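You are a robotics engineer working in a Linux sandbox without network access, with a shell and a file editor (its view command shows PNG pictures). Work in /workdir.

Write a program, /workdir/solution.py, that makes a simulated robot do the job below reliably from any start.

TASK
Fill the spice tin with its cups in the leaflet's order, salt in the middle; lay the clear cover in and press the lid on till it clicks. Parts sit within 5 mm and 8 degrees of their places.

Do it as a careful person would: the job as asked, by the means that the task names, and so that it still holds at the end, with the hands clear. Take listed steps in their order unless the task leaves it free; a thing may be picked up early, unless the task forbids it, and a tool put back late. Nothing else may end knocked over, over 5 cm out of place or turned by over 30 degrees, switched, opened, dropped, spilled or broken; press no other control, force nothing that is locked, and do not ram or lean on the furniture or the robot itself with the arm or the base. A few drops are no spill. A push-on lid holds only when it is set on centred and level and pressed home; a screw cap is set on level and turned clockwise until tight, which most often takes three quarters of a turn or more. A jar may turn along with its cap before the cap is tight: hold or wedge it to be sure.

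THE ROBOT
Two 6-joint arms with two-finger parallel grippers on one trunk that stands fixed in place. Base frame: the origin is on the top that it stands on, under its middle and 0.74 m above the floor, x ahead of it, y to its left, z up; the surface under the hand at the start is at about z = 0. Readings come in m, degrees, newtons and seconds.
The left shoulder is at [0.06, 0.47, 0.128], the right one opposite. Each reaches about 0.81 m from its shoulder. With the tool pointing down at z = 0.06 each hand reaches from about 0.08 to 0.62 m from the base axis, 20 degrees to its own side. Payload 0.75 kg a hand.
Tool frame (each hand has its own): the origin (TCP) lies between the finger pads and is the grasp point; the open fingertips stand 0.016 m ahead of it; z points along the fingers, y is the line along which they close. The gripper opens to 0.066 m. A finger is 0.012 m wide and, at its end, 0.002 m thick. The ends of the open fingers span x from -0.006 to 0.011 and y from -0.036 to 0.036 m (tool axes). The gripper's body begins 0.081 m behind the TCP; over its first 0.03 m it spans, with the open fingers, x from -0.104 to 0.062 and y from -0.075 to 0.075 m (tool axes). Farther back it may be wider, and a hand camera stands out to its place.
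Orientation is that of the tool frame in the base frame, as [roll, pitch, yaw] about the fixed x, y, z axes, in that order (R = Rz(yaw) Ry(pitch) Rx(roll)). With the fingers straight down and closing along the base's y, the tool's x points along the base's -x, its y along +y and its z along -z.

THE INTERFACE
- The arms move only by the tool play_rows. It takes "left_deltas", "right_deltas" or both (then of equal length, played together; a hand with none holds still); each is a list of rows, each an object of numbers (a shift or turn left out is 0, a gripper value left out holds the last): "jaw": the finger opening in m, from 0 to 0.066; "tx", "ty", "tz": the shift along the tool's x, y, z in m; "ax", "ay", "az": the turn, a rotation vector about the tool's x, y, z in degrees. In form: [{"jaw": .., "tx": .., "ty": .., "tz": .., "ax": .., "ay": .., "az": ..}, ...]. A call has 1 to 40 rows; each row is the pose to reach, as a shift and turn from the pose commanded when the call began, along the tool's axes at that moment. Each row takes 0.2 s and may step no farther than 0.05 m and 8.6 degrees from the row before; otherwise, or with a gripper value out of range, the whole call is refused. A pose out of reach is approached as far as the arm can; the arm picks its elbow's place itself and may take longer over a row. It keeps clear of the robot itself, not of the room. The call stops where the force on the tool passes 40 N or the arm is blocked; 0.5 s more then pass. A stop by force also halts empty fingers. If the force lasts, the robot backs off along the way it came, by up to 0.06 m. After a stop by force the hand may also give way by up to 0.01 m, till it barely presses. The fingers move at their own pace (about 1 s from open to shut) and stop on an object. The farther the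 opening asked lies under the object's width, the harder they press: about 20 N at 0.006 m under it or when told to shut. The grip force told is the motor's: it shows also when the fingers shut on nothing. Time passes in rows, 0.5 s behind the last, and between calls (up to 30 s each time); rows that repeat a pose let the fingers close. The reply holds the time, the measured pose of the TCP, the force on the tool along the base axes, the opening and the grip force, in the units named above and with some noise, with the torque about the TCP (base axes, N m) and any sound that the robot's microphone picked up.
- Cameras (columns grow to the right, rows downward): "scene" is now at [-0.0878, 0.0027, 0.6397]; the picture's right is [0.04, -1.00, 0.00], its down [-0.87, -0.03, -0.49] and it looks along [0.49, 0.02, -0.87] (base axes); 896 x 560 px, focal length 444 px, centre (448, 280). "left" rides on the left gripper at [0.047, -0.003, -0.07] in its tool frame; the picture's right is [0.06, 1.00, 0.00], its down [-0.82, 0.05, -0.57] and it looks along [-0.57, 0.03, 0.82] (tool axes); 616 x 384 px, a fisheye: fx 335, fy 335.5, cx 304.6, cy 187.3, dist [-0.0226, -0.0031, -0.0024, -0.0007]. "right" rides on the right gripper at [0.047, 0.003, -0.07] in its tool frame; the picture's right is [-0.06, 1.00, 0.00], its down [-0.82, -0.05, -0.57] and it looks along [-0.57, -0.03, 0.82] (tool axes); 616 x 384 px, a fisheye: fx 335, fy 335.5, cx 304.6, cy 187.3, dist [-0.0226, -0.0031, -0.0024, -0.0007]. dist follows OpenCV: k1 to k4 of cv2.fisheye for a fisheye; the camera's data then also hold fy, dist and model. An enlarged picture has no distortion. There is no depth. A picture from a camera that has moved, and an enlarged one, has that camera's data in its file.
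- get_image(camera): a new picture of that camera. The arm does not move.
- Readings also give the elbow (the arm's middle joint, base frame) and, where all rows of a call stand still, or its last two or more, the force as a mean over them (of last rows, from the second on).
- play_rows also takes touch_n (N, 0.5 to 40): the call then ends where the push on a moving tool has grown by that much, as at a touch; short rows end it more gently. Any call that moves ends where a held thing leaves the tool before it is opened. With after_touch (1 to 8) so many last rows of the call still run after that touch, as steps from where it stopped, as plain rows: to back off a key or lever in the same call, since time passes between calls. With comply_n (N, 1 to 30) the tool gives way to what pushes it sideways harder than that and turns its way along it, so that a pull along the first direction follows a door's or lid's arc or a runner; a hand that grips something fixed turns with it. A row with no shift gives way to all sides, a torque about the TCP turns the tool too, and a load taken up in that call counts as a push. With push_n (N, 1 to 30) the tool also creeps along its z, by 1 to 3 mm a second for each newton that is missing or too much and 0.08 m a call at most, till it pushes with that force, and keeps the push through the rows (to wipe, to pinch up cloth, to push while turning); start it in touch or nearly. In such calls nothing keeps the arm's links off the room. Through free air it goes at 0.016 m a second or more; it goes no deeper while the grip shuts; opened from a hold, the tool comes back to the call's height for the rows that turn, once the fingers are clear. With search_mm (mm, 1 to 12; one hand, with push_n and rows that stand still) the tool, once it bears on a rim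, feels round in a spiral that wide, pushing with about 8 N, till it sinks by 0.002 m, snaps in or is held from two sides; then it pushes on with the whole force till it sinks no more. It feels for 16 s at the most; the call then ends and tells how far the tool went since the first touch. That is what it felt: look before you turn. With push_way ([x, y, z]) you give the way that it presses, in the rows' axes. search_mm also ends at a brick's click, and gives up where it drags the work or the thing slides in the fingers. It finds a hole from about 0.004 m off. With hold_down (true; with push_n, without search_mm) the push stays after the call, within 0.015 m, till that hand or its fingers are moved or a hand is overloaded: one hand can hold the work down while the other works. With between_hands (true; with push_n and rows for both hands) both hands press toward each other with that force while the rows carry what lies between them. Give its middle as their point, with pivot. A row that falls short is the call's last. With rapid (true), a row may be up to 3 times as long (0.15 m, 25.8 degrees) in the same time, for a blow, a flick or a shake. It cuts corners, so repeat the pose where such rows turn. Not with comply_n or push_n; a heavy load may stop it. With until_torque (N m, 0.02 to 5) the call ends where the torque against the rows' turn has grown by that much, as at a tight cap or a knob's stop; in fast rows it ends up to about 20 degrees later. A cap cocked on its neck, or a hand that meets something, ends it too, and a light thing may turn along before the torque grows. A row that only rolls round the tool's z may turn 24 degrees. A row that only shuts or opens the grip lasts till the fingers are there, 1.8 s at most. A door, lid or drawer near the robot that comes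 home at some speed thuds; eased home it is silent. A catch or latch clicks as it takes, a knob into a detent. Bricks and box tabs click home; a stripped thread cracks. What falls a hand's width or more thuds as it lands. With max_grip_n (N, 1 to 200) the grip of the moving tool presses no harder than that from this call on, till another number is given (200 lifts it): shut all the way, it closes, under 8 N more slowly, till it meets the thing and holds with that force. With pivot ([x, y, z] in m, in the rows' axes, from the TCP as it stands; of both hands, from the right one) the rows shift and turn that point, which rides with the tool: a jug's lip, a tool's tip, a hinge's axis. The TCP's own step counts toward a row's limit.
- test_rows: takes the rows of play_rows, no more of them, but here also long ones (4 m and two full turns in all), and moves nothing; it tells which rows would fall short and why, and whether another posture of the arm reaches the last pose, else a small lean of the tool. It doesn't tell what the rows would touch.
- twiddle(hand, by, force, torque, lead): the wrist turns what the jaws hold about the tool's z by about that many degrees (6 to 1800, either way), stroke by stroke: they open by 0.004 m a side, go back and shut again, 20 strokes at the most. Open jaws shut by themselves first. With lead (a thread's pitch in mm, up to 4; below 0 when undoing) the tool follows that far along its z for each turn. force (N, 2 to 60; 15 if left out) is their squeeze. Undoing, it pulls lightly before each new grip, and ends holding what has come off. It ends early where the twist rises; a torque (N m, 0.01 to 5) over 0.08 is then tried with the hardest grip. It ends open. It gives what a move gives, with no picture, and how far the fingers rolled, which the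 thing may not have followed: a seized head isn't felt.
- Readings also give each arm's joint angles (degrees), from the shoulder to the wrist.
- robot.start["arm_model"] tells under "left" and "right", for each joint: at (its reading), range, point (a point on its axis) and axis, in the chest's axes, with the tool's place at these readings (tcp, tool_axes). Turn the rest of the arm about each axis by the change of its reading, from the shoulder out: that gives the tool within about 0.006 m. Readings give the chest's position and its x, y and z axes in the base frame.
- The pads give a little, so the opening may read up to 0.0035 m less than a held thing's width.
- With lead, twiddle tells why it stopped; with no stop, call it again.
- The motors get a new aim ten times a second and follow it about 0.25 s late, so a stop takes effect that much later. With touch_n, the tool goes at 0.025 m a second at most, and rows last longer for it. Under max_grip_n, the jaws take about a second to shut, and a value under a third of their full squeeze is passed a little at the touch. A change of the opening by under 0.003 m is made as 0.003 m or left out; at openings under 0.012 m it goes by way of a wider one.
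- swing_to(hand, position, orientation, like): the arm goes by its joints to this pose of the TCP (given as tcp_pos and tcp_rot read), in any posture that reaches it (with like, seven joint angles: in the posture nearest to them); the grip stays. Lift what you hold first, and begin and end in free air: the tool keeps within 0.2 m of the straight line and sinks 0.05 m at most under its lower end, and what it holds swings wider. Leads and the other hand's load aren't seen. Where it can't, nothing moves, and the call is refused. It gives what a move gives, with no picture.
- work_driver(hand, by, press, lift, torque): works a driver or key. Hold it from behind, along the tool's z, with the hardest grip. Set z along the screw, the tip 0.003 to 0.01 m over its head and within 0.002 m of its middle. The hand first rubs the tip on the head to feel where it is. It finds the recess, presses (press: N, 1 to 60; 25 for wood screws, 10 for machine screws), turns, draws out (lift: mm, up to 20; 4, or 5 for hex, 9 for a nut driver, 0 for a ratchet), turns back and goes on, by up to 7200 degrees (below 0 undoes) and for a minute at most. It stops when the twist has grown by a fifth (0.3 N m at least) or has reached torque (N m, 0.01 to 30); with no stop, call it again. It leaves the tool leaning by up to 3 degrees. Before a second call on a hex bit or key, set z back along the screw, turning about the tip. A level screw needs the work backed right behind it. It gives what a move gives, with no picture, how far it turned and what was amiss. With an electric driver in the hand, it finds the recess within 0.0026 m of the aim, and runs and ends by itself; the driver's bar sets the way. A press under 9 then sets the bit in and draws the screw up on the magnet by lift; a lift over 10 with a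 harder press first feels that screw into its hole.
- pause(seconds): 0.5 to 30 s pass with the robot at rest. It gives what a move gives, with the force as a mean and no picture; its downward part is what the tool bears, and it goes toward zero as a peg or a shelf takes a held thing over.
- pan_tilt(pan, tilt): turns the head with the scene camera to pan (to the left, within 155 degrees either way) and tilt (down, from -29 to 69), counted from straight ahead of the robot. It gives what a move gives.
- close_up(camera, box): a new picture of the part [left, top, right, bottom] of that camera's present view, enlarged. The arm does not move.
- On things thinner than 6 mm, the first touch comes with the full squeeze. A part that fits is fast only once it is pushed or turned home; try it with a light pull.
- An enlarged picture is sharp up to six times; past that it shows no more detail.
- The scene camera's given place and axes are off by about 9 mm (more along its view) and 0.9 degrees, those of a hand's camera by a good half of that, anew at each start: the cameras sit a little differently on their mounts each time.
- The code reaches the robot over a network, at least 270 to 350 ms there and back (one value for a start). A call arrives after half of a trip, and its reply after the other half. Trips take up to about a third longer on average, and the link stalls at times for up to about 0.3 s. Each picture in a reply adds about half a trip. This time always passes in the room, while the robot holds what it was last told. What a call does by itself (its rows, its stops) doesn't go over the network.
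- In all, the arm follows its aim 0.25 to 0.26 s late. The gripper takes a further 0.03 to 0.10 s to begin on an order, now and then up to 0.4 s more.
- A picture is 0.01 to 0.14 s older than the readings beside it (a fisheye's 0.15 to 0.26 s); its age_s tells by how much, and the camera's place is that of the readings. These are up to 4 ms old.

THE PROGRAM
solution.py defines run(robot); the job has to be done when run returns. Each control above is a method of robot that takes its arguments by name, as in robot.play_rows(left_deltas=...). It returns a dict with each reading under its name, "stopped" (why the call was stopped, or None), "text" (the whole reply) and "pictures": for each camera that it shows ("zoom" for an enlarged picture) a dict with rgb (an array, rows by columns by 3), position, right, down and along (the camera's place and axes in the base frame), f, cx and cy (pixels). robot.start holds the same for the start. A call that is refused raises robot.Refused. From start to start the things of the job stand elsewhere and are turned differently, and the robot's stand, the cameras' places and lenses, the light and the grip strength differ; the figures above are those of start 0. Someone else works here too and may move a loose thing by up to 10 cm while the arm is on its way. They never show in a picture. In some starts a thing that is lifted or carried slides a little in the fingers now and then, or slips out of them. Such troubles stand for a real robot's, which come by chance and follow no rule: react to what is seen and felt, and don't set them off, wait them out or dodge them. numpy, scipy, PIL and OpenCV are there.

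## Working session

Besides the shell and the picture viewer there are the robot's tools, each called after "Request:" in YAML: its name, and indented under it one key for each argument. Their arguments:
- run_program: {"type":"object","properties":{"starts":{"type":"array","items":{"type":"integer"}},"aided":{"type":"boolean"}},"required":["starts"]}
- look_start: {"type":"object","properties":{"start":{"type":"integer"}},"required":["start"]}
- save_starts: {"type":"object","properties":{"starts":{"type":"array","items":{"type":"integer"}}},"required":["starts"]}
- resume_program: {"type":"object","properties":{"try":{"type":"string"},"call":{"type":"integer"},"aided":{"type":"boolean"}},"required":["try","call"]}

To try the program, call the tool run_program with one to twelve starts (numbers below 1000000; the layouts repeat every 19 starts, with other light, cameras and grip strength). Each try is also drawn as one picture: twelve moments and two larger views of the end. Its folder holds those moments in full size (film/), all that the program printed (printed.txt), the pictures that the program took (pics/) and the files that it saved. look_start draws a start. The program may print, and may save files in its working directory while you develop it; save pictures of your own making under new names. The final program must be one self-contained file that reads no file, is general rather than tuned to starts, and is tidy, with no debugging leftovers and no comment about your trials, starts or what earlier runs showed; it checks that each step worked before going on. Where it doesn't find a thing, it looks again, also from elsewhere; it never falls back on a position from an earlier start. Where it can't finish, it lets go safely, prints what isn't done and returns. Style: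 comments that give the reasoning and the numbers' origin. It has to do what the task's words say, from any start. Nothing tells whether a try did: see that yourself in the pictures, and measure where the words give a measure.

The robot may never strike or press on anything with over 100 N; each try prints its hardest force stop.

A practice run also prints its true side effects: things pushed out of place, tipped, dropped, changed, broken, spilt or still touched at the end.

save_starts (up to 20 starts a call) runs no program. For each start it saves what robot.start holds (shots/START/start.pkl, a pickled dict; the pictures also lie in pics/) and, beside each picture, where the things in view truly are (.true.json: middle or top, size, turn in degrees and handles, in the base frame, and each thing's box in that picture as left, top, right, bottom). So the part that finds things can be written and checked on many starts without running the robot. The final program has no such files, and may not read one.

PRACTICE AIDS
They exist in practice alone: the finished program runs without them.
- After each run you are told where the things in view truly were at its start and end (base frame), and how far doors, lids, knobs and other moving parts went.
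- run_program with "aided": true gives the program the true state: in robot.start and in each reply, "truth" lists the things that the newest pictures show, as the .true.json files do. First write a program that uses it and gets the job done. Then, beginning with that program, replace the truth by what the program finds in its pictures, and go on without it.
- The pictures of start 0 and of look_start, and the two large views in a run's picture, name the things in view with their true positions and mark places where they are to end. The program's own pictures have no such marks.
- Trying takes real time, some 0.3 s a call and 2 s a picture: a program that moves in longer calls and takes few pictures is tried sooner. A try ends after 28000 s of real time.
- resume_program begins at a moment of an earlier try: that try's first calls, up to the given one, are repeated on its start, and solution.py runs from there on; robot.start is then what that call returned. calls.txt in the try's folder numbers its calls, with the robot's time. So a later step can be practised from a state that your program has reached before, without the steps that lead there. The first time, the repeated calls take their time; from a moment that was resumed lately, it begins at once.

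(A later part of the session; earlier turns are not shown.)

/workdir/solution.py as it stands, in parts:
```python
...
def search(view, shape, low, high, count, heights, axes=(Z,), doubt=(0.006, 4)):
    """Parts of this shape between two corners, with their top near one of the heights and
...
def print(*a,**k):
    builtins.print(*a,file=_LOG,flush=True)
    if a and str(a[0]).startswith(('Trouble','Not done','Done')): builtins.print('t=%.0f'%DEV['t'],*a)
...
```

```bash
cd /workdir; cat src/p5*.py
```

```text
# ---------------------------------------------------------------- the scene camera

# The spices' colours under white light, as red, green and blue.
SPICES = {"salt": (237, 237, 230), "oregano": (128, 146, 81), "chilli": (172, 60, 46), "turmeric": (241, 190, 66),
          "cumin": (100, 70, 47), "peppercorn": (77, 72, 66), "coriander": (189, 162, 112)}
SPICE_DEPTH = 0.009     # under the cup's rim
# A cup with one side over the board's edge leans by up to some 25 degrees.
CUP_AXES = [Z] + leaning([12, 24], 8)


def hue(colour):
    """Red and blue against green, and brightness, as logarithms: so a change of
    light shifts all alike.  Brightness varies with shadow and counts for less."""
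    red, green, blue = np.log(np.asarray(colour) + 10.0).T
    return np.stack([red - green, 0.7 * (blue - green), 0.35 * green], -1)


def at_height(point, eye, z):
    """Where the line of sight to a point passes this height."""
    return eye + (point - eye) * (z - eye[2]) / (point[2] - eye[2])


def inside(tin, part):
    return norm((part.middle - tin.top)[:2]) < TIN_BORE - 0.01


def cup_outline(cup, tin, eye):
    outline = cup.outline()
    return outline.only(past(tin, eye, outline.points))


def spice_colour(view, cup, tin):
    points = np.vstack([cup.circle(radius, SPICE_DEPTH, 24) for radius in (0.004, 0.008, 0.012, 0.016)])
    points = points[past(tin, view.eye, points)]
    colours = view.colours(points) if len(points) else np.empty((0, 3))
    colours = colours[~np.isnan(colours[:, 0])]
    return hue(np.median(colours, 0)) if len(colours) else np.full(3, 9.0)


def hollowness(view, cup, tin):
    """Evidence that a cup's top end is its mouth (over 0) or its foot (under 0).  In the mouth, the
    spice meets the far wall in an edge with a contrast of 6 or more; the flat foot has 3 or less there."""
    edge = cup.circle(0.027, SPICE_DEPTH, 96)
    sights = view.eye - edge
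    through = edge + SPICE_DEPTH * sights / (sights @ cup.axis)[:, None]
    edge = edge[(norm(through - cup.top) < 0.0245) & past(tin, view.eye, edge - 0.006 * Z)      # well clear of rims
                & ~np.isnan(view.colours(edge)[:, 0])]
    if unit(view.eye - cup.top) @ cup.axis < 0.35 or len(edge) < 15:
        return 0
    inward = unit(cup.top - SPICE_DEPTH * cup.axis - edge) - cup.axis
    bands = np.array([view.colours(edge + offset * inward) for offset in np.arange(-0.0015, 0.0016, 0.0003)])
    steps = contrast((bands[4:] - bands[:-4]) / grain(bands[2:-2]))
    return np.log(np.median(steps, 1).max() / 4.5 + 0.1)


def upturned(view, part, tin):
    """A cup on its head fits the outline of a standing one, and its bright foot passes for salt."""
    return part.shape is CUP and hollowness(view, part, tin) < -0.5


def match_spices(names, colours, weights=1):
    """For each of these spices, the index of the colour that matches it best, allowing for the light's
    colour.  Weights tell how much each pairing is trusted.  A spice without a near match is left out."""
    known = hue([SPICES[name] for name in names])
    light = np.zeros(3)
    for _ in range(3):
        misfit = norm(colours[None] - light - known[:, None])
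        spices, picks = linear_sum_assignment(weights * np.exp(-(misfit / 0.25) ** 2), maximize=True)
        light = np.median(colours[picks] - known[spices], 0)
    return {names[spice]: pick for spice, pick in zip(spices, picks) if misfit[spice, pick] < 0.33}


def in_line(part, other, eye):
    """Whether a fit lies on the line of sight to another, as a whole or with
    one end on the other's rim; then both were made from the same edges."""
    pairs = ((part.middle, other.middle, 0.02), (part.top, other.top, 0.008), (part.foot, other.top, 0.008))
    return part.shape is other.shape and any(norm(np.cross(a - b, unit(b - eye))) < near for a, b, near in pairs)


def board_outline():
    corners = np.c_[BOARD_HALF * [[1, 1], [-1, 1], [-1, -1], [1, -1]], np.zeros(4)]
    return Outline.join([Outline.edge(corners[k - 1], corners[k], 20) for k in range(4)])


class Scene:
    """What stands where, as the scene camera sees it."""
    # The corners of four overlapping close-ups of the table within the arms' reach.
    QUARTERS = [((x0, y0), (x1, y1)) for x0, x1 in ((-0.06, 0.26), (0.24, 0.58))
                for y0, y1 in ((-0.52, 0.01), (-0.01, 0.52))]

    def __init__(self, robot):
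        self.robot = robot
        self.parts = {}
        self.mount = np.eye(4)      # the camera's true place, in the axes of its given one
        self.whole = self.board = None
        self.earlier = None         # the whole view when nothing was missing
        self.turned = 0             # how far the tin has been turned on the board

    @property
    def tin(self):
        return self.parts["tin"]

    def aim(self, pan, tilt):
        self.robot.pan_tilt(pan=pan, tilt=tilt)
        self.look()

    def look(self):
        picture = self.robot.get_image(camera="scene")["pictures"]["scene"]
        self.whole = View(picture, View.given_place(picture) @ self.mount)
        return self.whole

    def close_up(self, points):
        pixels = self.whole.project(points)
        box = np.clip([pixels.min(0), pixels.max(0)], 0, self.whole.image.shape[1::-1])
        picture = self.robot.close_up(camera="scene", box=box.ravel().tolist())["pictures"]["zoom"]
        return View(picture, View.given_place(picture) @ self.mount)

    def close_up_over(self, low, high):
        corners = product((low[0] - 0.03, high[0] + 0.03), (low[1] - 0.03, high[1] + 0.03), [0.04])
        return self.close_up(np.array(list(corners)))

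    def close_up_of(self, part, margin=0.015):
        return self.close_up(np.vstack([part.circle(part.shape.radius + margin, depth) for depth in (-0.02, 0.03)]))

    def find_tin(self):
        """Find the tin, and level the camera on it: its rim is a level circle at a known height."""
        rim = BOARD_TOP + TIN.height
        heights = rim + np.array([0, -0.02, 0.02, -0.04, 0.04])     # the camera may be far off along its view
        for _, rough in search(self.whole, TIN, (0.05, -0.4), (0.55, 0.4), 4, heights, doubt=(0.015, 2)):
            view = self.close_up_of(rough, 0.03)
            tin, quality = fit_part(view, replace(rough, axis=Z), 0.015, 2, 0.01)
            lid = Part(LID, tin.top + LID.rings[-1][0] * Z, Z)      # its ring is as large as the tin's rim
            if quality > max(TIN.least, fit_part(view, lid, 0.01, 2, 0.005)[1]) and between(tin.axis, Z) < 5:
                if "tin" not in self.parts:
                    along = view.place[:3, 2]
                    change = pose(along * (rim - tin.top[2]) / along[2]) @ about(tin.top, align(tin.axis, Z))
                    self.mount = inverse(view.place) @ change @ view.place
                    self.whole.place, tin = change @ self.whole.place, tin.moved(change)
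                self.parts["tin"] = Part(TIN, at_height(tin.top, self.whole.eye, rim), Z)
                return
        if "tin" not in self.parts:     # else the lid may hide it; the hands check it in any case
            raise Trouble("the tin was not found")

    def find_board(self):
        top_view = TopView(self.whole, (0, -0.6), (0.7, 0.6), BOARD_TOP)
        turns = [pose(axes=spin(angle, Z)) for angle in range(-15, 16)]
        for _, place, which in top_view.peaks([board_outline().moved(T) for T in turns], 1):
            rough = pose(place) @ turns[which]
            motion, quality = fit(self.whole, board_outline().moved(rough), place, [0.004, 0.004, 0.002, 0, 0, 1], 6)
            if quality > 0.3:
                self.board = pose(-BOARD_TOP * Z) @ motion @ rough
                return
        raise Trouble("the board was not found")

    def read_leaflet(self):
        """Each spice's angle in the ring (None for the middle), in the order of filling.  The leaflet's
        steps fill the ring clockwise from the left; its last drawing shows it from above at half size."""
        angles = 90 - 60 * np.arange(6)
        middles = RING / 2 * toward(angles)
        circles = [(0 * Z, TIN.radius / 2)] + [(middle, CUP.radius / 2) for middle in middles]
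        drawing = Outline.join([Part(CUP, middle, Z).ring(0, radius, radius, 32) for middle, radius in circles])
        sheet = self.board @ pose([BOARD_HALF[0] + 0.02, 0, 0], spin(-60, Y))
        low, high = np.array([[-0.02, -0.27], [0.17, -0.04]])
        view = self.close_up(apply(sheet, np.array(list(product(*zip(low, high), [0])))))
        view.place = inverse(sheet) @ view.place
        for _, place, _ in TopView(view, low, high, 0).peaks([drawing], 3):
            motion, quality = fit(view, drawing.moved(pose(place)), place, [0.004, 0.004, 0.02, 3, 3, 3], 12)
            discs = [Part(CUP, place + middle, Z).moved(motion).circle(0.007) for middle in middles]
            printed = np.nan_to_num([np.median(view.colours(disc), 0) for disc in discs])
            picks = match_spices(list(SPICES)[1:], hue(printed / 0.6))      # the print is that much darker
            if quality > 0.45 and len(picks) == len(angles):
                return {"salt": None, **{name: angles[picks[name]] for name in sorted(picks, key=picks.get)}}
        raise Trouble("the leaflet was not read")

    def printed(self, part):
        """Whether this is one of the leaflet's drawings."""
        x, y, _ = apply(inverse(self.board), part.top)
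        return x > BOARD_HALF[0] and abs(y) < LEAFLET_HALF + 0.05

    def survey(self):
        """Find the cups, the lid and the cover, wherever they are."""
        found = {CUP: [], LID: [], COVER: []}
        for low, high in self.QUARTERS:
            view = self.close_up_over(low, high)
            for shape, count, axes in ((CUP, 10, CUP_AXES), (LID, 2, [Z]), (COVER, 4, [Z])):
                for quality, part in search(view, shape, low, high, count, [BOARD_TOP + shape.height], axes):
                    if abs(part.foot[2]) < 0.035 and not (self.printed(part) or inside(self.tin, part)
                                                          or upturned(view, part, self.tin)):
                        colour = spice_colour(view, part, self.tin) if shape is CUP else None
                        found[shape].append((quality, part, colour))
        before, self.parts = self.parts, {"tin": self.tin}
        for name, shape, least in (("lid", LID, 0.4), ("cover", COVER, 0.3)):
            free = [(quality, part) for quality, part, _ in found[shape] if quality > least
                    and all(norm((part.top - other.top)[:2]) > 0.1 for other in self.parts.values())]
            if free:
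                self.parts[name] = max(free, key=lambda entry: entry[0])[1]
        self.name_cups(found[CUP] + self.cups_in_tin(), before)

    def gaps(self, name, part, points):
        """How far points on or near the named part are from the table and all other things."""
        x, y, z = np.moveaxis(apply(inverse(self.board), points), -1, 0)
        # The table's height is known better than the places of things: it needs 5 mm less of a margin.
        floor = z + 0.005 - BOARD_TOP * (abs(x) < BOARD_HALF[0] + 0.005) * (abs(y) < BOARD_HALF[1] + 0.005)
        # The leaflet leans back from the board's far edge by 30 degrees; some of that is kept as a margin.
        leaflet = np.maximum(BOARD_HALF[0] + 0.003 + 0.4 * z - x, abs(y) - LEAFLET_HALF)
        return np.min([floor, leaflet] + [other.gap(points, other is self.tin and inside(other, part))
                                          for key, other in self.parts.items()
                                          if key != name and norm(other.top - part.top) < other.shape.radius + 0.25], 0)

    def fallen(self, view, name, point, reach=0.06):
        """The named part, lying any way up near a point: fits as (quality, part), the best first.
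        Those that would float, or sink into something, are left out."""
        shape = {"cover": COVER, "lid": LID}.get(name, CUP)

        def possible(part):
            points = np.vstack([part.outline().points, part.circle(shape.grip_width / 2, shape.height)])
            return (abs(self.gaps(name, part, points).min()) < 0.02 and not self.printed(part)
                    and not any(in_line(part, other, view.eye) for key, other in self.parts.items() if key != name))

        found = []
        for part in islice(filter(possible, search_fallen(view, shape, point, reach)), 20):
            for doubt in ((0.01, 8, 0.008), (0.005, 4, 0.003)):     # the silhouette changes with the pose
                part, quality = fit_part(view, part, *doubt, self.tin)
            if quality > 0.3 and possible(part):
                found.append((quality, part))
        return sorted(found, key=lambda entry: -entry[0])

    def changes(self):
        """The spots whose look has changed most since nothing was missing."""
        grid = np.moveaxis(np.mgrid[-0.05:0.56:0.004, -0.55:0.55:0.004, 0.04:1], 0, -1)[:, :, 0]
        now, then = (view.sample(view.project(grid)) for view in (self.look(), self.earlier or self.whole))
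        change = cv2.blur(np.minimum(contrast((now - then) / grain(then)), 20), (14, 14))   # over a cup's width
        cells = np.argwhere((change == maximum_filter(change, 21)) & (change > 4))
        return [grid[cell] for cell in sorted(map(tuple, cells), key=lambda cell: -change[cell])[:5]]

    def measure(self, name):
        """Measure a loose part in a close-up of its own, trying each way that it may lean.
        Returns whether it stands there, the right way up."""
        part = self.parts.get(name)
        if part is None or part.shape is CUP and inside(self.tin, part):
            return part is not None
        view = self.close_up_of(part)
        axes = [part.axis] + (CUP_AXES[:1] + CUP_AXES[9:] if part.shape is CUP else [])
        part, quality = max((fit_part(view, replace(part, axis=axis), 0.005, 5, 0.008) for axis in axes),
                            key=lambda result: result[1])
        self.parts[name] = replace(part, axis=Z) if part.tilt < 4 else part
        # The mouth of a lying cup passes fairly well for that of a leaning one.
        rivals = self.fallen(view, name, part.middle) if part.tilt > 4 else []
        least = max([part.shape.least] + [score for score, rival in rivals if rival.lying])
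        return quality > least and not upturned(view, part, self.tin)

    def shows(self, part):
        """Whether the cover or the lid sits in its place.  Of the cover, only the knob shows in the tin."""
        view = self.close_up_of(self.tin)
        outline = part.outline_from(view.eye)
        if part.shape is COVER:
            outline = outline.only(norm((outline.points - part.top)[:, :2]) < 0.02)
        motion, quality = fit(view, outline, part.top, [0.003, 0.003, 0.002, 1, 1, 0], 25)
        seen = part.moved(motion)
        miss = seen.top - part.top
        # Pressing may shift the tin along with the lid; the size of its rings tells the lid's height all the same.
        there = abs(miss[2]) < 0.003 if part.shape is LID else norm(miss) < 0.005
        return there and quality > 0.3 and seen.tilt < 3

    def cups_in_tin(self):
        view = self.close_up_of(self.tin)
        cups = []
        middle = self.seat(None).top
        heights = middle[2] + np.array([0, CUP.height])     # one that has dropped may stand on the others
        for quality, rough in search(view, CUP, middle - 0.065, middle + 0.065, 12, heights):
            if quality > 0.2 and inside(self.tin, rough):
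                cup, quality = self.fit_in_tin(view, rough)
                cups.append((quality, cup, spice_colour(view, cup, self.tin)))
        return cups

    def names_in_tin(self):
        return [name for name, part in self.parts.items() if part.shape is CUP and inside(self.tin, part)]

    def check_tin(self, moved, place):
        """Measure the tin and the cups in it again, now that one of them has been moved to a place."""
        spokes = {name: self.parts[name].top - self.tin.top for name in self.names_in_tin() if name != moved}
        self.parts[moved] = place
        view = self.close_up_of(self.tin)
        tin, quality = fit_part(view, self.tin, (0.003, 0.003, 0.0003), 0.2, 0.012)
        if quality < 0.45:
            raise Trouble("the tin is not where it was")
        self.parts["tin"] = Part(TIN, np.r_[tin.top[:2], self.tin.top[2]], Z)
        for name in self.names_in_tin():
            self.parts[name], quality = self.fit_in_tin(view, self.parts[name])
            if quality < 0.33:
                raise Trouble(f"the {name} cup is not where it was put")
        # A cup that rubs on the wall may turn the tin.  The tin is plain, so its
        # turn is taken to be the part of their turn that the other cups all share.
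        turns = [np.degrees(np.cross(spoke, self.parts[name].top - self.tin.top)[2] / RING ** 2)
                 for name, spoke in spokes.items() if norm(spoke[:2]) > RING / 2]
        if len(turns) > 1:
            self.turned += np.clip(0, min(turns), max(turns))

    def fit_in_tin(self, view, rough):
        """A cup in the tin.  One that stands on the floor is measured best at the floor's known height."""
        outline = cup_outline(rough, self.tin, view.eye)
        motion, quality = fit(view, outline, rough.top, [0.004] * 3 + [5, 5, 0], 30)
        cup, floor = rough.moved(motion), self.seat(None).top[2]
        if abs(cup.top[2] - floor) < 0.006 and between(cup.axis, Z) < 4:
            cup = Part(CUP, at_height(cup.top, view.eye, floor), Z)
            motion, quality = fit(view, cup_outline(cup, self.tin, view.eye), cup.top, [0.001, 0.001, 0, 0, 0, 0], 3)
            cup = cup.moved(motion)
        return cup, 0 if upturned(view, cup, self.tin) else quality

    def name_cups(self, candidates, before):
        """Name the cups by their spices' colours.  One that stands where a cup stood is likely that one."""
        cups = []
        for entry in sorted(candidates, key=lambda entry: -entry[0]):
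            if entry[0] > 0.33 and all(cup.gap(entry[1].middle) > 0.01 and not in_line(entry[1], cup, self.whole.eye)
                                       for _, cup, _ in cups):
                cups.append(entry)
        if cups:
            weights = [[min(quality, 0.7) + 0.3 * (name in before and norm(before[name].top - cup.top) < 0.01)
                        for quality, cup, _ in cups] for name in SPICES]
            colours = np.array([colour for _, _, colour in cups])
            for name, pick in match_spices(list(SPICES), colours, np.array(weights)).items():
                self.parts[name] = cups[pick][1]

    def seat(self, angle):
        """A cup in its place: in the middle (None), or in the ring at this angle."""
        offset = 0 if angle is None else RING * self.board[:3, :3] @ toward(angle + self.turned)
        return Part(CUP, self.tin.foot + offset + (TIN_FLOOR + CUP.height) * Z, Z)

    def room_at(self, angle, name):
        """The spot within 2 mm of a seat that best clears the other cups' rims, on which a cup
        would catch.  The wall is higher and only guides it, so it needs no margin."""
        seat = self.seat(angle)
        shifts = np.array(list(product(*[np.arange(-0.002, 0.0021, 0.00025)] * 2, [0])))
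        tops = seat.top + shifts[norm(shifts) < 0.0021]
        costs = norm(tops - seat.top) ** 2
        costs[norm((tops - self.tin.top)[:, :2]) > TIN_BORE - CUP.radius] = np.inf
        for other in set(self.names_in_tin()) - {name}:
            gaps = norm((tops - self.parts[other].top)[:, :2]) - 2 * CUP.radius
            costs += 3 * np.maximum(0.0035 - gaps, 0) ** 2
        return Part(CUP, tops[costs.argmin()], Z)
```

```bash
cd /workdir; cat src/p6*.py; cat t48.py; cat b.sh; cat tail_job.py
```

```text
# ---------------------------------------------------------------- the job

STEPS = ("filling the tin", "laying the cover in", "pressing the lid on")
HEAD_AIMS = ((0, 60), (0, 54), (8, 57), (-8, 57))       # pan and tilt; each shows all that the arms can reach


class Job:
    def __init__(self, robot):
        self.arms = [Arm(robot, side) for side in ("left", "right")]
        self.scene = Scene(robot)
        self.order = None           # see Scene.read_leaflet
        self.steps_done = 0
        self.clicked = False        # whether the lid has
        self.nudges = Counter()
        self.take = None            # how the part in the hand was taken

    # ---- what a hand's camera measures

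    def sight(self, arm, name, part):
        """A part that is about to be gripped.  Of a cup that stands in the tin little
        but the rim shows, which alone tells its height poorly; so the tin is gone by."""
        if name in self.scene.names_in_tin() and self.scene.parts[name].tilt == 0:
            return replace(self.sight_place(arm.look(), self.scene.parts[name]), axis=Z)
        seen, quality = fit_part(arm.look(), part, 0.005, 3, 0.012, self.scene.tin)
        if quality < part.shape.least - 0.07 * (part.tilt > FALLEN):    # its sides mirror what lies behind
            raise Trouble(f"the {name} is not where it was")
        return replace(seen, axis=Z) if seen.tilt < 3 else seen

    def check_hold(self, arm, name):
        """Measure how the part sits in the fingers now.  Returns the picture, with the part masked out."""
        for _ in range(2):
            if not arm.holds():
                raise Trouble(f"the {name} has slipped out of the fingers")
            view = arm.look(masked=arm.held.shape is not CUP)      # a cup is all between the fingers
            T = arm.pose
            part = arm.held.moved(T)
            clear = copy.deepcopy(view)
            if part.shape is COVER:     # the tin's rim would be taken for the cover's faint edge
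                clear.mask(*self.scene.tin.opaque())
            # Between flat pads it can only slide in their plane, and swing about the line between them.
            motion, quality = fit(clear, part.outline_from(view.eye), apply(T, PAD),
                                  [0.003, 0.001, 0.004, 1.5, 4, 1.5], 45, T[:3, :3])
            if quality > part.shape.least:
                break
            arm.set_jaw(0)
        else:
            raise Trouble(f"the {name} does not sit in the fingers as it should")
        part = part.moved(motion)
        arm.held = part.moved(inverse(T))
        view.mask(*part.opaque(), *arm.finger_pieces(T))
        return view

    def sight_place(self, view, place):
        """Where a hand's camera sees a place in the tin.  The cups in the tin give further rims to go by."""
        tin = self.scene.tin
        outline = Outline.join([tin.outline(192)] + [cup_outline(self.scene.parts[other], tin, view.eye)
                                                     for other in self.scene.names_in_tin()])
        outline = outline.only(~np.isnan(view.colours(outline.points)[:, 0]))
        if len(outline.points) < 25:    # all but hidden: go by the scene camera
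            return place
        motion, quality = fit(view, outline, place.top, [0.002] * 3 + [0.5] * 3, 25)
        if quality < 0.3:
            raise Trouble("the tin is not where it was")
        return place.moved(motion)

    def views_of(self, point, distance, wishes):
        """Pictures of a point by the nearer hand that can take them."""
        for arm in sorted(self.arms, key=lambda arm: norm(point - arm.link.shoulder)):
            views = []
            if arm.opening < 0.06:      # the fingers would hide it
                arm.set_jaw(WIDE_OPEN)
            for T in arm.viewpoints(point, distance, wishes):
                arm.travel(T)
                views.append(arm.look())
            if views:
                arm.travel(arm.rest_pose())
                return views
        return []

    def suspects(self, name):
        """Where a missing part may lie.  The scene camera looks where it was last seen, where something has
        changed, and into the tin; then the hands look there from above, and at last all over the table."""
        scene = self.scene
        spots = [scene.parts[key].middle for key in (name, "tin") if key in scene.parts] + scene.changes()
        found = [entry for spot in spots
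                 for entry in scene.fallen(scene.close_up_over(spot - 0.07, spot + 0.07), name, spot)[:1]]
        yield from (part for _, part in sorted(found, key=lambda entry: -entry[0]))
        table = [np.array(spot) for spot in product((0.42, 0.15), (-0.3, 0, 0.3), [0.03])]
        for spot, reach in [*product(spots, [0.06]), *product(table, [0.16])]:
            for view in self.views_of(spot, 0.3, [(-90 * np.sign(spot[1] + 0.01), -20)]):
                yield from (part for quality, part in scene.fallen(view, name, spot, reach)[:1] if quality > 0.4)

    def find(self, name):
        """Look for a part that has fallen over or is hidden.  It counts as found once two of a hand's
        views agree on it.  These look from both ends of its axis too, to tell a cup's mouth from its foot.
        The corners of an arm's base can pass for a lying cup, so what no hand could take is passed over."""
        scene = self.scene
        for rough in self.suspects(name):
            wishes = np.array([(0, 15), (90, -15), (180, 15), (-90, -15)]) + [heading_of(rough.axis), 0]
            views = self.views_of(rough.middle, 0.19 + rough.shape.radius, wishes)
            fits = [entry for view in views for entry in scene.fallen(view, name, rough.middle, 0.03)[:1]]
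            for quality, part in sorted(fits, key=lambda entry: -entry[0]):
                agreeing = sum(norm(other.middle - part.middle) < 0.01 and abs(other.axis @ part.axis) > 0.98
                               for _, other in fits)
                if quality > part.shape.least + 0.1 and agreeing > 1 and (
                        inside(scene.tin, part) or Stop(scene, name, part).takes(self.arms)):
                    scene.parts[name] = self.mouth_first(part, views) if part.shape is CUP else part
                    return
        raise Trouble(f"the {name} was not found")

    def mouth_first(self, cup, views):
        """The cup, turned end for end if its mouth proves to be at the other end, and fitted again that way."""
        tin = self.scene.tin
        ends = [[fit_part(view, guess, 0.005, 5, 0.01, tin) for view in views] for guess in (cup, cup.flipped())]
        evidence = [sign * hollowness(view, seen, tin) for sign, fits in zip((1, -1), ends)
                    for view, (seen, quality) in zip(views, fits) if quality > 0.3]
        flip = np.median([value for value in evidence if value] or [0]) < 0
        return max(ends[int(flip)], key=lambda fit: fit[1])[0]

    # ---- picking up and putting down

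    def approach(self, take, name):
        """Bring the fingers to a part, measuring it twice on the way.  Returns it as measured."""
        arm, part, opening = take.arm, take.source.part, take.source.opening(take.held)
        arm.set_jaw(max(opening, part.shape.grip_width))    # the fingers must not hide it
        T = hand_for(part, take.held, take.heading)
        for move, back in ((arm.travel, HOVER), (arm.step, 0.035)):
            move(T @ pose(-back * Z))
            seen = self.sight(arm, name, part)
            part, T = seen, pose(seen.top - part.top) @ about(part.top, align(part.axis, seen.axis)) @ T
        if opening < arm.opening - 0.003:
            arm.set_jaw(opening)
        if abs(arm.ease(T, -T[:3, 2])) > 0.005:
            raise Trouble(f"the fingers did not get down to the {name}")
        return part

    def pick(self, take, name):
        arm, source = take.arm, take.source
        part = self.approach(take, name)
        arm.set_jaw(0)
        if abs(arm.opening - width_of(take.held)) > 0.006:
            arm.set_jaw(source.opening(take.held))
            raise Trouble(f"the fingers did not close on the {name}")
        arm.held, arm.clicked = part.moved(inverse(arm.pose)), False
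        self.take = take
        del self.scene.parts[name]
        arm.step(pose((0.045 if source.in_tin else 0.025) * Z) @ arm.pose)
        if part.tilt < FALLEN:
            self.check_hold(arm, name)
        arm.travel(hand_for(source.above, arm.held, take.heading))

    def put_down(self, arm, stop, planned_heading):
        """Set the held part down for the time being; some millimetres do not matter."""
        cost, heading, _ = stop.best(arm, arm.held)
        heading = heading if np.isfinite(cost) else planned_heading
        arm.travel(hand_for(stop.above, arm.held, heading))
        arm.ease(hand_for(stop.part, arm.held, heading), aside=0.005)
        self.release(arm, stop.opening(arm.held))

    def lower(self, arm, name, goal, gate, slack):
        """Carry the held part over its goal in the tin, and lower it till at most `slack` is
        left.  Its foot first stops at the height `gate`, just over what it could catch on."""
        cost, heading, drop = goal.best(arm, arm.held)
        if np.isinf(cost):
            raise Trouble(f"the {name} cannot be put in as it is held")
        arm.travel(hand_for(goal.above, arm.held, heading))
        rise, aside = gate - goal.part.foot[2], np.zeros(3)
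        place = self.sight_place(self.check_hold(arm, name), goal.part)
        T = pose(rise * Z) @ hand_for(place, arm.held, heading)
        arm.ease(T, unit(apply(arm.pose - T, arm.held.foot)), 0.002)
        for _ in range(3):
            place = self.sight_place(self.check_hold(arm, name), goal.part).moved(pose(aside))
            T = hand_for(place, arm.held, heading)
            arm.ease(pose(rise * Z) @ T, aside=0.0008)
            if drop + arm.ease(pose(drop * Z) @ T, stride=0.012) < slack:
                return
            self.check_hold(arm, name)      # it may have slid down in the fingers, and so be in already
            part = arm.held.moved(arm.pose)
            left = (part.top - place.top)[2]
            if left < slack:
                return
            if between(part.axis, place.axis) > 0.7:    # it tips away from what it has caught on
                aside += 0.0012 * unit(part.axis - place.axis)
            arm.step(pose((rise - left + 0.003) * Z) @ arm.pose)
        raise Trouble(f"the {name} catches on something on its way in")

    def release(self, arm, opening):
        arm.set_jaw(opening)
        arm.held = None
        self.withdraw(arm)

    def withdraw(self, arm):
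        """Back out along the fingers, and go to rest."""
        if arm.pose[2, 3] < 0.16:
            arm.step(arm.pose @ pose(-0.025 * Z))
            arm.step(arm.pose @ pose(-(HOVER - 0.025) * Z), 0.02)
        arm.travel(arm.rest_pose())

    def clear_hands(self):
        """Put back what a hand still holds, and bring both to rest."""
        for arm in self.arms:
            if arm.holds():
                arm.step(pose(max(CARRY_FOOT - arm.held.moved(arm.pose).lowest, 0.005) * Z) @ arm.pose)
                self.put_down(arm, self.take.source, self.take.heading)
            elif arm.pose[2, 3] < 0.16:
                self.withdraw(arm)
            arm.swing_to_rest()

    def free_spots(self, name):
        """Points on the board with room for this part round them."""
        radius = self.scene.parts[name].shape.radius
        x, y = BOARD_HALF - radius - 0.015
        spots = apply(self.scene.board, np.array(list(product(np.linspace(-x, x, 4), np.linspace(-y, y, 11),
                                                              [BOARD_TOP]))))
        gaps = np.min([norm((spots - other.middle)[:, :2]) - other.shape.radius - radius
                       for key, other in self.scene.parts.items() if key != name], 0)
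        return spots[gaps > 0.015]

    def relays(self, name):
        """Places to put a part down at on its way, each with the stop that must follow and an extra cost.  A cup
        that is hard to stand up at once is first laid down with its mouth toward a shoulder, the easiest way.
        One on its head in the tin may have to be lifted out as it is even before that."""
        part = self.scene.parts[name]
        for spot in self.free_spots(name):
            standing = Stop(self.scene, name, Part(part.shape, spot + part.shape.height * Z, Z))
            way = 5 * norm(spot - part.middle)      # the longer it is carried, the likelier it slips
            yield standing, self.goal(name), way
            for arm in self.arms:
                axis = toward(heading_of(arm.link.shoulder - spot))
                lying = Stop(self.scene, name, Part(CUP, spot + CUP.radius * Z + CUP.height / 2 * axis, axis))
                yield lying, standing, way + 8
                yield Stop(self.scene, name, standing.part.flipped()), lying, way + 16

    def relay(self, name, tilt_limit):
        """Stand a part on a free spot of the board, by way of stops at which
        it leans by less than the limit.  Returns whether it could be moved."""
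        takes = Stop(self.scene, name, self.scene.parts[name]).takes(self.arms)
        moves = [(take.cost + extra, take, stop, following) for stop, following, extra in self.relays(name)
                 if stop.part.tilt < tilt_limit and (take := stop.easiest(takes))]
        for _, take, stop, following in sorted(moves, key=lambda move: move[0]):
            onward = following.easiest(stop.takes(self.arms))
            if onward and onward.cost < 10:
                self.pick(take, name)
                self.put_down(take.arm, stop, stop.best(take.arm, take.held)[1])
                self.scene.parts[name] = stop.part
                if stop.part.tilt > FALLEN:
                    self.relay(name, stop.part.tilt - FALLEN)
                return True
        return False

    def set_aside(self, name):
        """Move a part that cannot go straight to its place.  If it is
        hemmed in by the cups in the tin, these come out first, one by one."""
        parts, in_tin = dict(self.scene.parts), self.scene.names_in_tin()
        queue = sorted(in_tin if name in in_tin else [name], key=lambda key: parts[key].gap(parts[name].middle))
        if not any(self.relay(key, parts[key].tilt + 90 - FALLEN) for key in queue):
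            raise Trouble(f"no hand can move the {name}")
        self.scene.survey()

    # ---- the steps

    def goal(self, name):
        tin = self.scene.tin
        if name == "lid":
            return Stop(self.scene, name, Part(LID, tin.top + (LID.height - LID_SKIRT) * Z, Z))
        if name == "cover":
            return Stop(self.scene, name, Part(COVER, self.scene.seat(None).top + COVER.height * Z, Z))
        # Between close neighbours there is no room for the fingertips, and a cup that
        # is two thirds in can only slide down into its place: it may be let go early.
        return Stop(self.scene, name, self.scene.room_at(self.order[name], name), (0, 0.004, 0.008))

    def fetch(self, name):
        """Pick a part up so that it can go to its place.  Returns the arm, or
        None if the part could only be moved to where that will be possible."""
        if not self.scene.measure(name):
            self.find(name)
        elif None not in map(self.scene.parts.get, self.order):
            self.scene.earlier = self.scene.look()
        part = self.scene.parts[name]
        goal = self.goal(name)
        take = goal.easiest(Stop(self.scene, name, part).takes(self.arms))
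        taken = part.shape is CUP and any(self.scene.parts[other].gap(goal.part.middle) < CUP.radius - 0.004
                                          for other in set(self.scene.names_in_tin()) - {name})
        if take is None or taken or part.tilt > FALLEN:
            self.set_aside(name)
            return None
        self.pick(take, name)
        return take.arm

    def put_cup(self, name):
        if arm := self.fetch(name):
            goal = self.goal(name)
            self.lower(arm, name, goal, goal.part.top[2] + 0.007, 0.014)
            self.release(arm, goal.opening(arm.held))
            self.scene.check_tin(name, goal.part)

    def nudge(self, name):
        """Shift a cup to its seat.  There is no room to grip it, so the fingertips
        go 6 mm into its mouth, which is clear of the spice, and spread till they fill it."""
        self.nudges[name] += 1
        cup, seat = self.scene.parts[name], self.scene.seat(self.order[name])
        holds = [(hold(replace(CUP, grip_width=0.026), lean, 0, 0.001), 0) for lean in range(-10, 31, 5)]
        takes = Stop(self.scene, name, cup).takes(self.arms, holds)
        if not takes:
            raise Trouble(f"no hand can reach into the {name} cup")
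        arm = takes[0].arm
        seen = self.approach(takes[0], name)
        arm.set_jaw(0.042)
        for _ in range(2):
            arm.step(pose(seat.top - cup.top) @ hand_for(seen, takes[0].held, takes[0].heading), 0.003)
        self.release(arm, 0.03)
        self.scene.check_tin(name, seat)

    def fill(self):
        """One move toward a full tin.  What is out of order is set right before the next cup goes in."""
        cups = {name: self.scene.parts.get(name) for name in self.order}
        misses = {name: norm(cups[name].top - self.scene.seat(self.order[name]).top)
                  for name in self.scene.names_in_tin()}
        lost = [name for name, cup in cups.items() if cup is None]
        # A cup and its seat are each known to about 1 mm, so 3 mm keeps it within the 5 mm allowed.
        off = [name for name, miss in misses.items() if miss > 0.003 or cups[name].tilt > 0]
        strays = [name for name in off if misses[name] > 0.02 or cups[name].tilt > 0 or self.nudges[name] > 3]
        waiting = [name for name in cups if name not in misses]
        if strays:      # these may hide others
            self.put_cup(max(strays, key=lambda name: cups[name].top[2]))
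            self.nudges.clear()
            self.scene.survey()
        elif lost:
            self.find(lost[0])
            self.set_aside(lost[0])
        elif off:
            self.nudge(max(off, key=misses.get))
        elif waiting:
            self.put_cup(waiting[0])
        else:
            self.steps_done += 1

    def put_cover(self):
        if arm := self.fetch("cover"):
            goal = self.goal("cover")
            self.lower(arm, "cover", goal, self.scene.tin.top[2] + 0.02, 0.005)
            self.release(arm, goal.opening(arm.held))
            if not self.scene.shows(goal.part):
                raise Trouble("the cover does not lie in its place")
            self.steps_done += 1

    def put_lid(self):
        if self.clicked:    # it is fast now; to take it again would lift the tin
            if not self.scene.shows(self.goal("lid").part):
                raise Trouble("the lid has clicked, but is not seen in its place")
            self.steps_done += 1
        elif arm := self.fetch("lid"):
            goal = self.goal("lid")
            try:
                self.lower(arm, "lid", goal, self.scene.tin.top[2] + 0.007, 0.004)
                arm.press(32)       # push fits go home under 30 N at the most
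            finally:
                self.clicked = arm.clicked
                if self.clicked:
                    self.release(arm, LID.grip_width + 0.02)
            if not self.clicked:
                raise Trouble("the lid did not click")

    def take_stock(self):
        """Find the tin, the board and the leaflet; where that fails, with the head turned a little otherwise."""
        for pan, tilt in HEAD_AIMS:
            self.scene.aim(pan, tilt)
            try:
                self.scene.find_tin()
                self.scene.find_board()
                self.order = self.order or self.scene.read_leaflet()
                return
            except Trouble:
                if (pan, tilt) == HEAD_AIMS[-1]:
                    raise

    def work(self):
        """Take stock, and go on from wherever the job stands."""
        self.clear_hands()
        self.take_stock()
        for arm in self.arms:
            if not arm.calibrated:
                calibrate(arm, self.scene.tin)
                arm.travel(arm.rest_pose())
        self.scene.survey()
        for _ in range(20):     # a job without mishaps takes ten moves
            (self.fill, self.put_cover, self.put_lid)[self.steps_done]()
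            if self.steps_done == len(STEPS):
                return
        raise Trouble("the moves make no headway")


def run(robot):
    job = Job(robot)
    troubles = Counter()
    # Mishaps come by chance, so many are borne; the same one five times over will not go away.
    while troubles.total() < 20 and max(troubles.values(), default=0) < 5:
        try:
            job.work()
            print("Done: the cups, the cover and the lid are in their places.")
            return
        except (Trouble, robot.Refused) as trouble:
            print("Trouble:", trouble)
            troubles[str(trouble)] += 1
            for arm in job.arms:
                arm.shunned.append(arm.pose)
    try:
        job.clear_hands()
    except (Trouble, robot.Refused) as trouble:
        print("Trouble:", trouble)
    print("Not done:", ", ".join(STEPS[job.steps_done:]))
import pickle,sys,glob,numpy as np
for r in sys.argv[1:]:
    D=pickle.load(open(r+'/dev.pkl','rb'))
    k=[i for i,c in enumerate(D['calls']) if 'heard' in c[3].get('text','') and 'snap' in c[3]['text']][-1]
    print(r)
    for n,name,kw,rep in D['calls'][k-14:k+5]:
        if name!='play_rows': print(n,name); continue
        s=[x for x in kw if x.endswith('deltas')][0][:-7]
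        tr=[t['centre'] for t in rep.get('truth') or [] if 'lid' in t['name'] or 'round' in t['name']]
        print(n,s,len(kw[s+'_deltas']),rep[s+'_tcp_pos'],rep[s+'_tcp_rot'],rep[s+'_ft_force'],rep[s+'_moment'],tr,'SNAP'*('snap' in rep['text']))
#!/bin/bash
cat src/p*.py devtail.py ${1:-tail_job.py} > solution.py; python -m pyflakes solution.py 2>/dev/null | grep -v redefinition | head; python -c "import ast;ast.parse(open('solution.py').read())"
_run=run
def run(robot): dev_run(_run,robot)
```

```bash
cd /workdir; mkdir -p old/src_046 && cp src/p*.py old/src_046/; cat src/p*.py > solution.py; python - <<'E'
import ast,re
s=open('solution.py').read()
ast.parse(s)
print(len(s.splitlines()), max(map(len,s.splitlines())))
print([l for l in s.splitlines() if re.search(r'open\(|pickle|truth|imwrite|print\(',l)])
E
md5sum solution.py; cat chk.py; head -3 e040.txt
```

```text
1782 120
['    """The readings are some millimetres and degrees off the truth.  Look at the tin', '            print("Done: the cups, the cover and the lid are in their places.")', '            print("Trouble:", trouble)', '        print("Trouble:", trouble)', '    print("Not done:", ", ".join(STEPS[job.steps_done:]))']
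583064f7d3274ec9f4dfefcd2dcaf87f  solution.py
import sys,numpy as np
# start yaw(tin turn since start) tin salt turmeric chilli oregano coriander peppercorn cumin cover lid  (mm)
ANG=[None,-30,30,90,150,-150,-90]
for l in open(sys.argv[1]):
    v=list(map(float,l.split())); s,yaw=v[:2]; P=np.array(v[2:]).reshape(-1,2); d=P[1:]-P[0]
    g=np.array([[0,0] if a is None else 58.7*np.array([np.cos(np.radians(a+yaw)),np.sin(np.radians(a+yaw))]) for a in ANG+[None,None]])
    e=np.linalg.norm(d-g,axis=1); print(int(s),np.round(e,1),'max %.1f'%e.max())
105 0 315 -26 314 -28 366 -58 367 1 315 31 264 3 264 -56 315 -86 315 -26 315 -26
106 0 268 44 266 44 319 13 318 72 267 102 217 72 216 14 267 -15 269 43 268 44
107 0 320 -55 319 -55 370 -86 368 -25 320 4 269 -25 269 -83 319 -115 319 -56 320 -55
```

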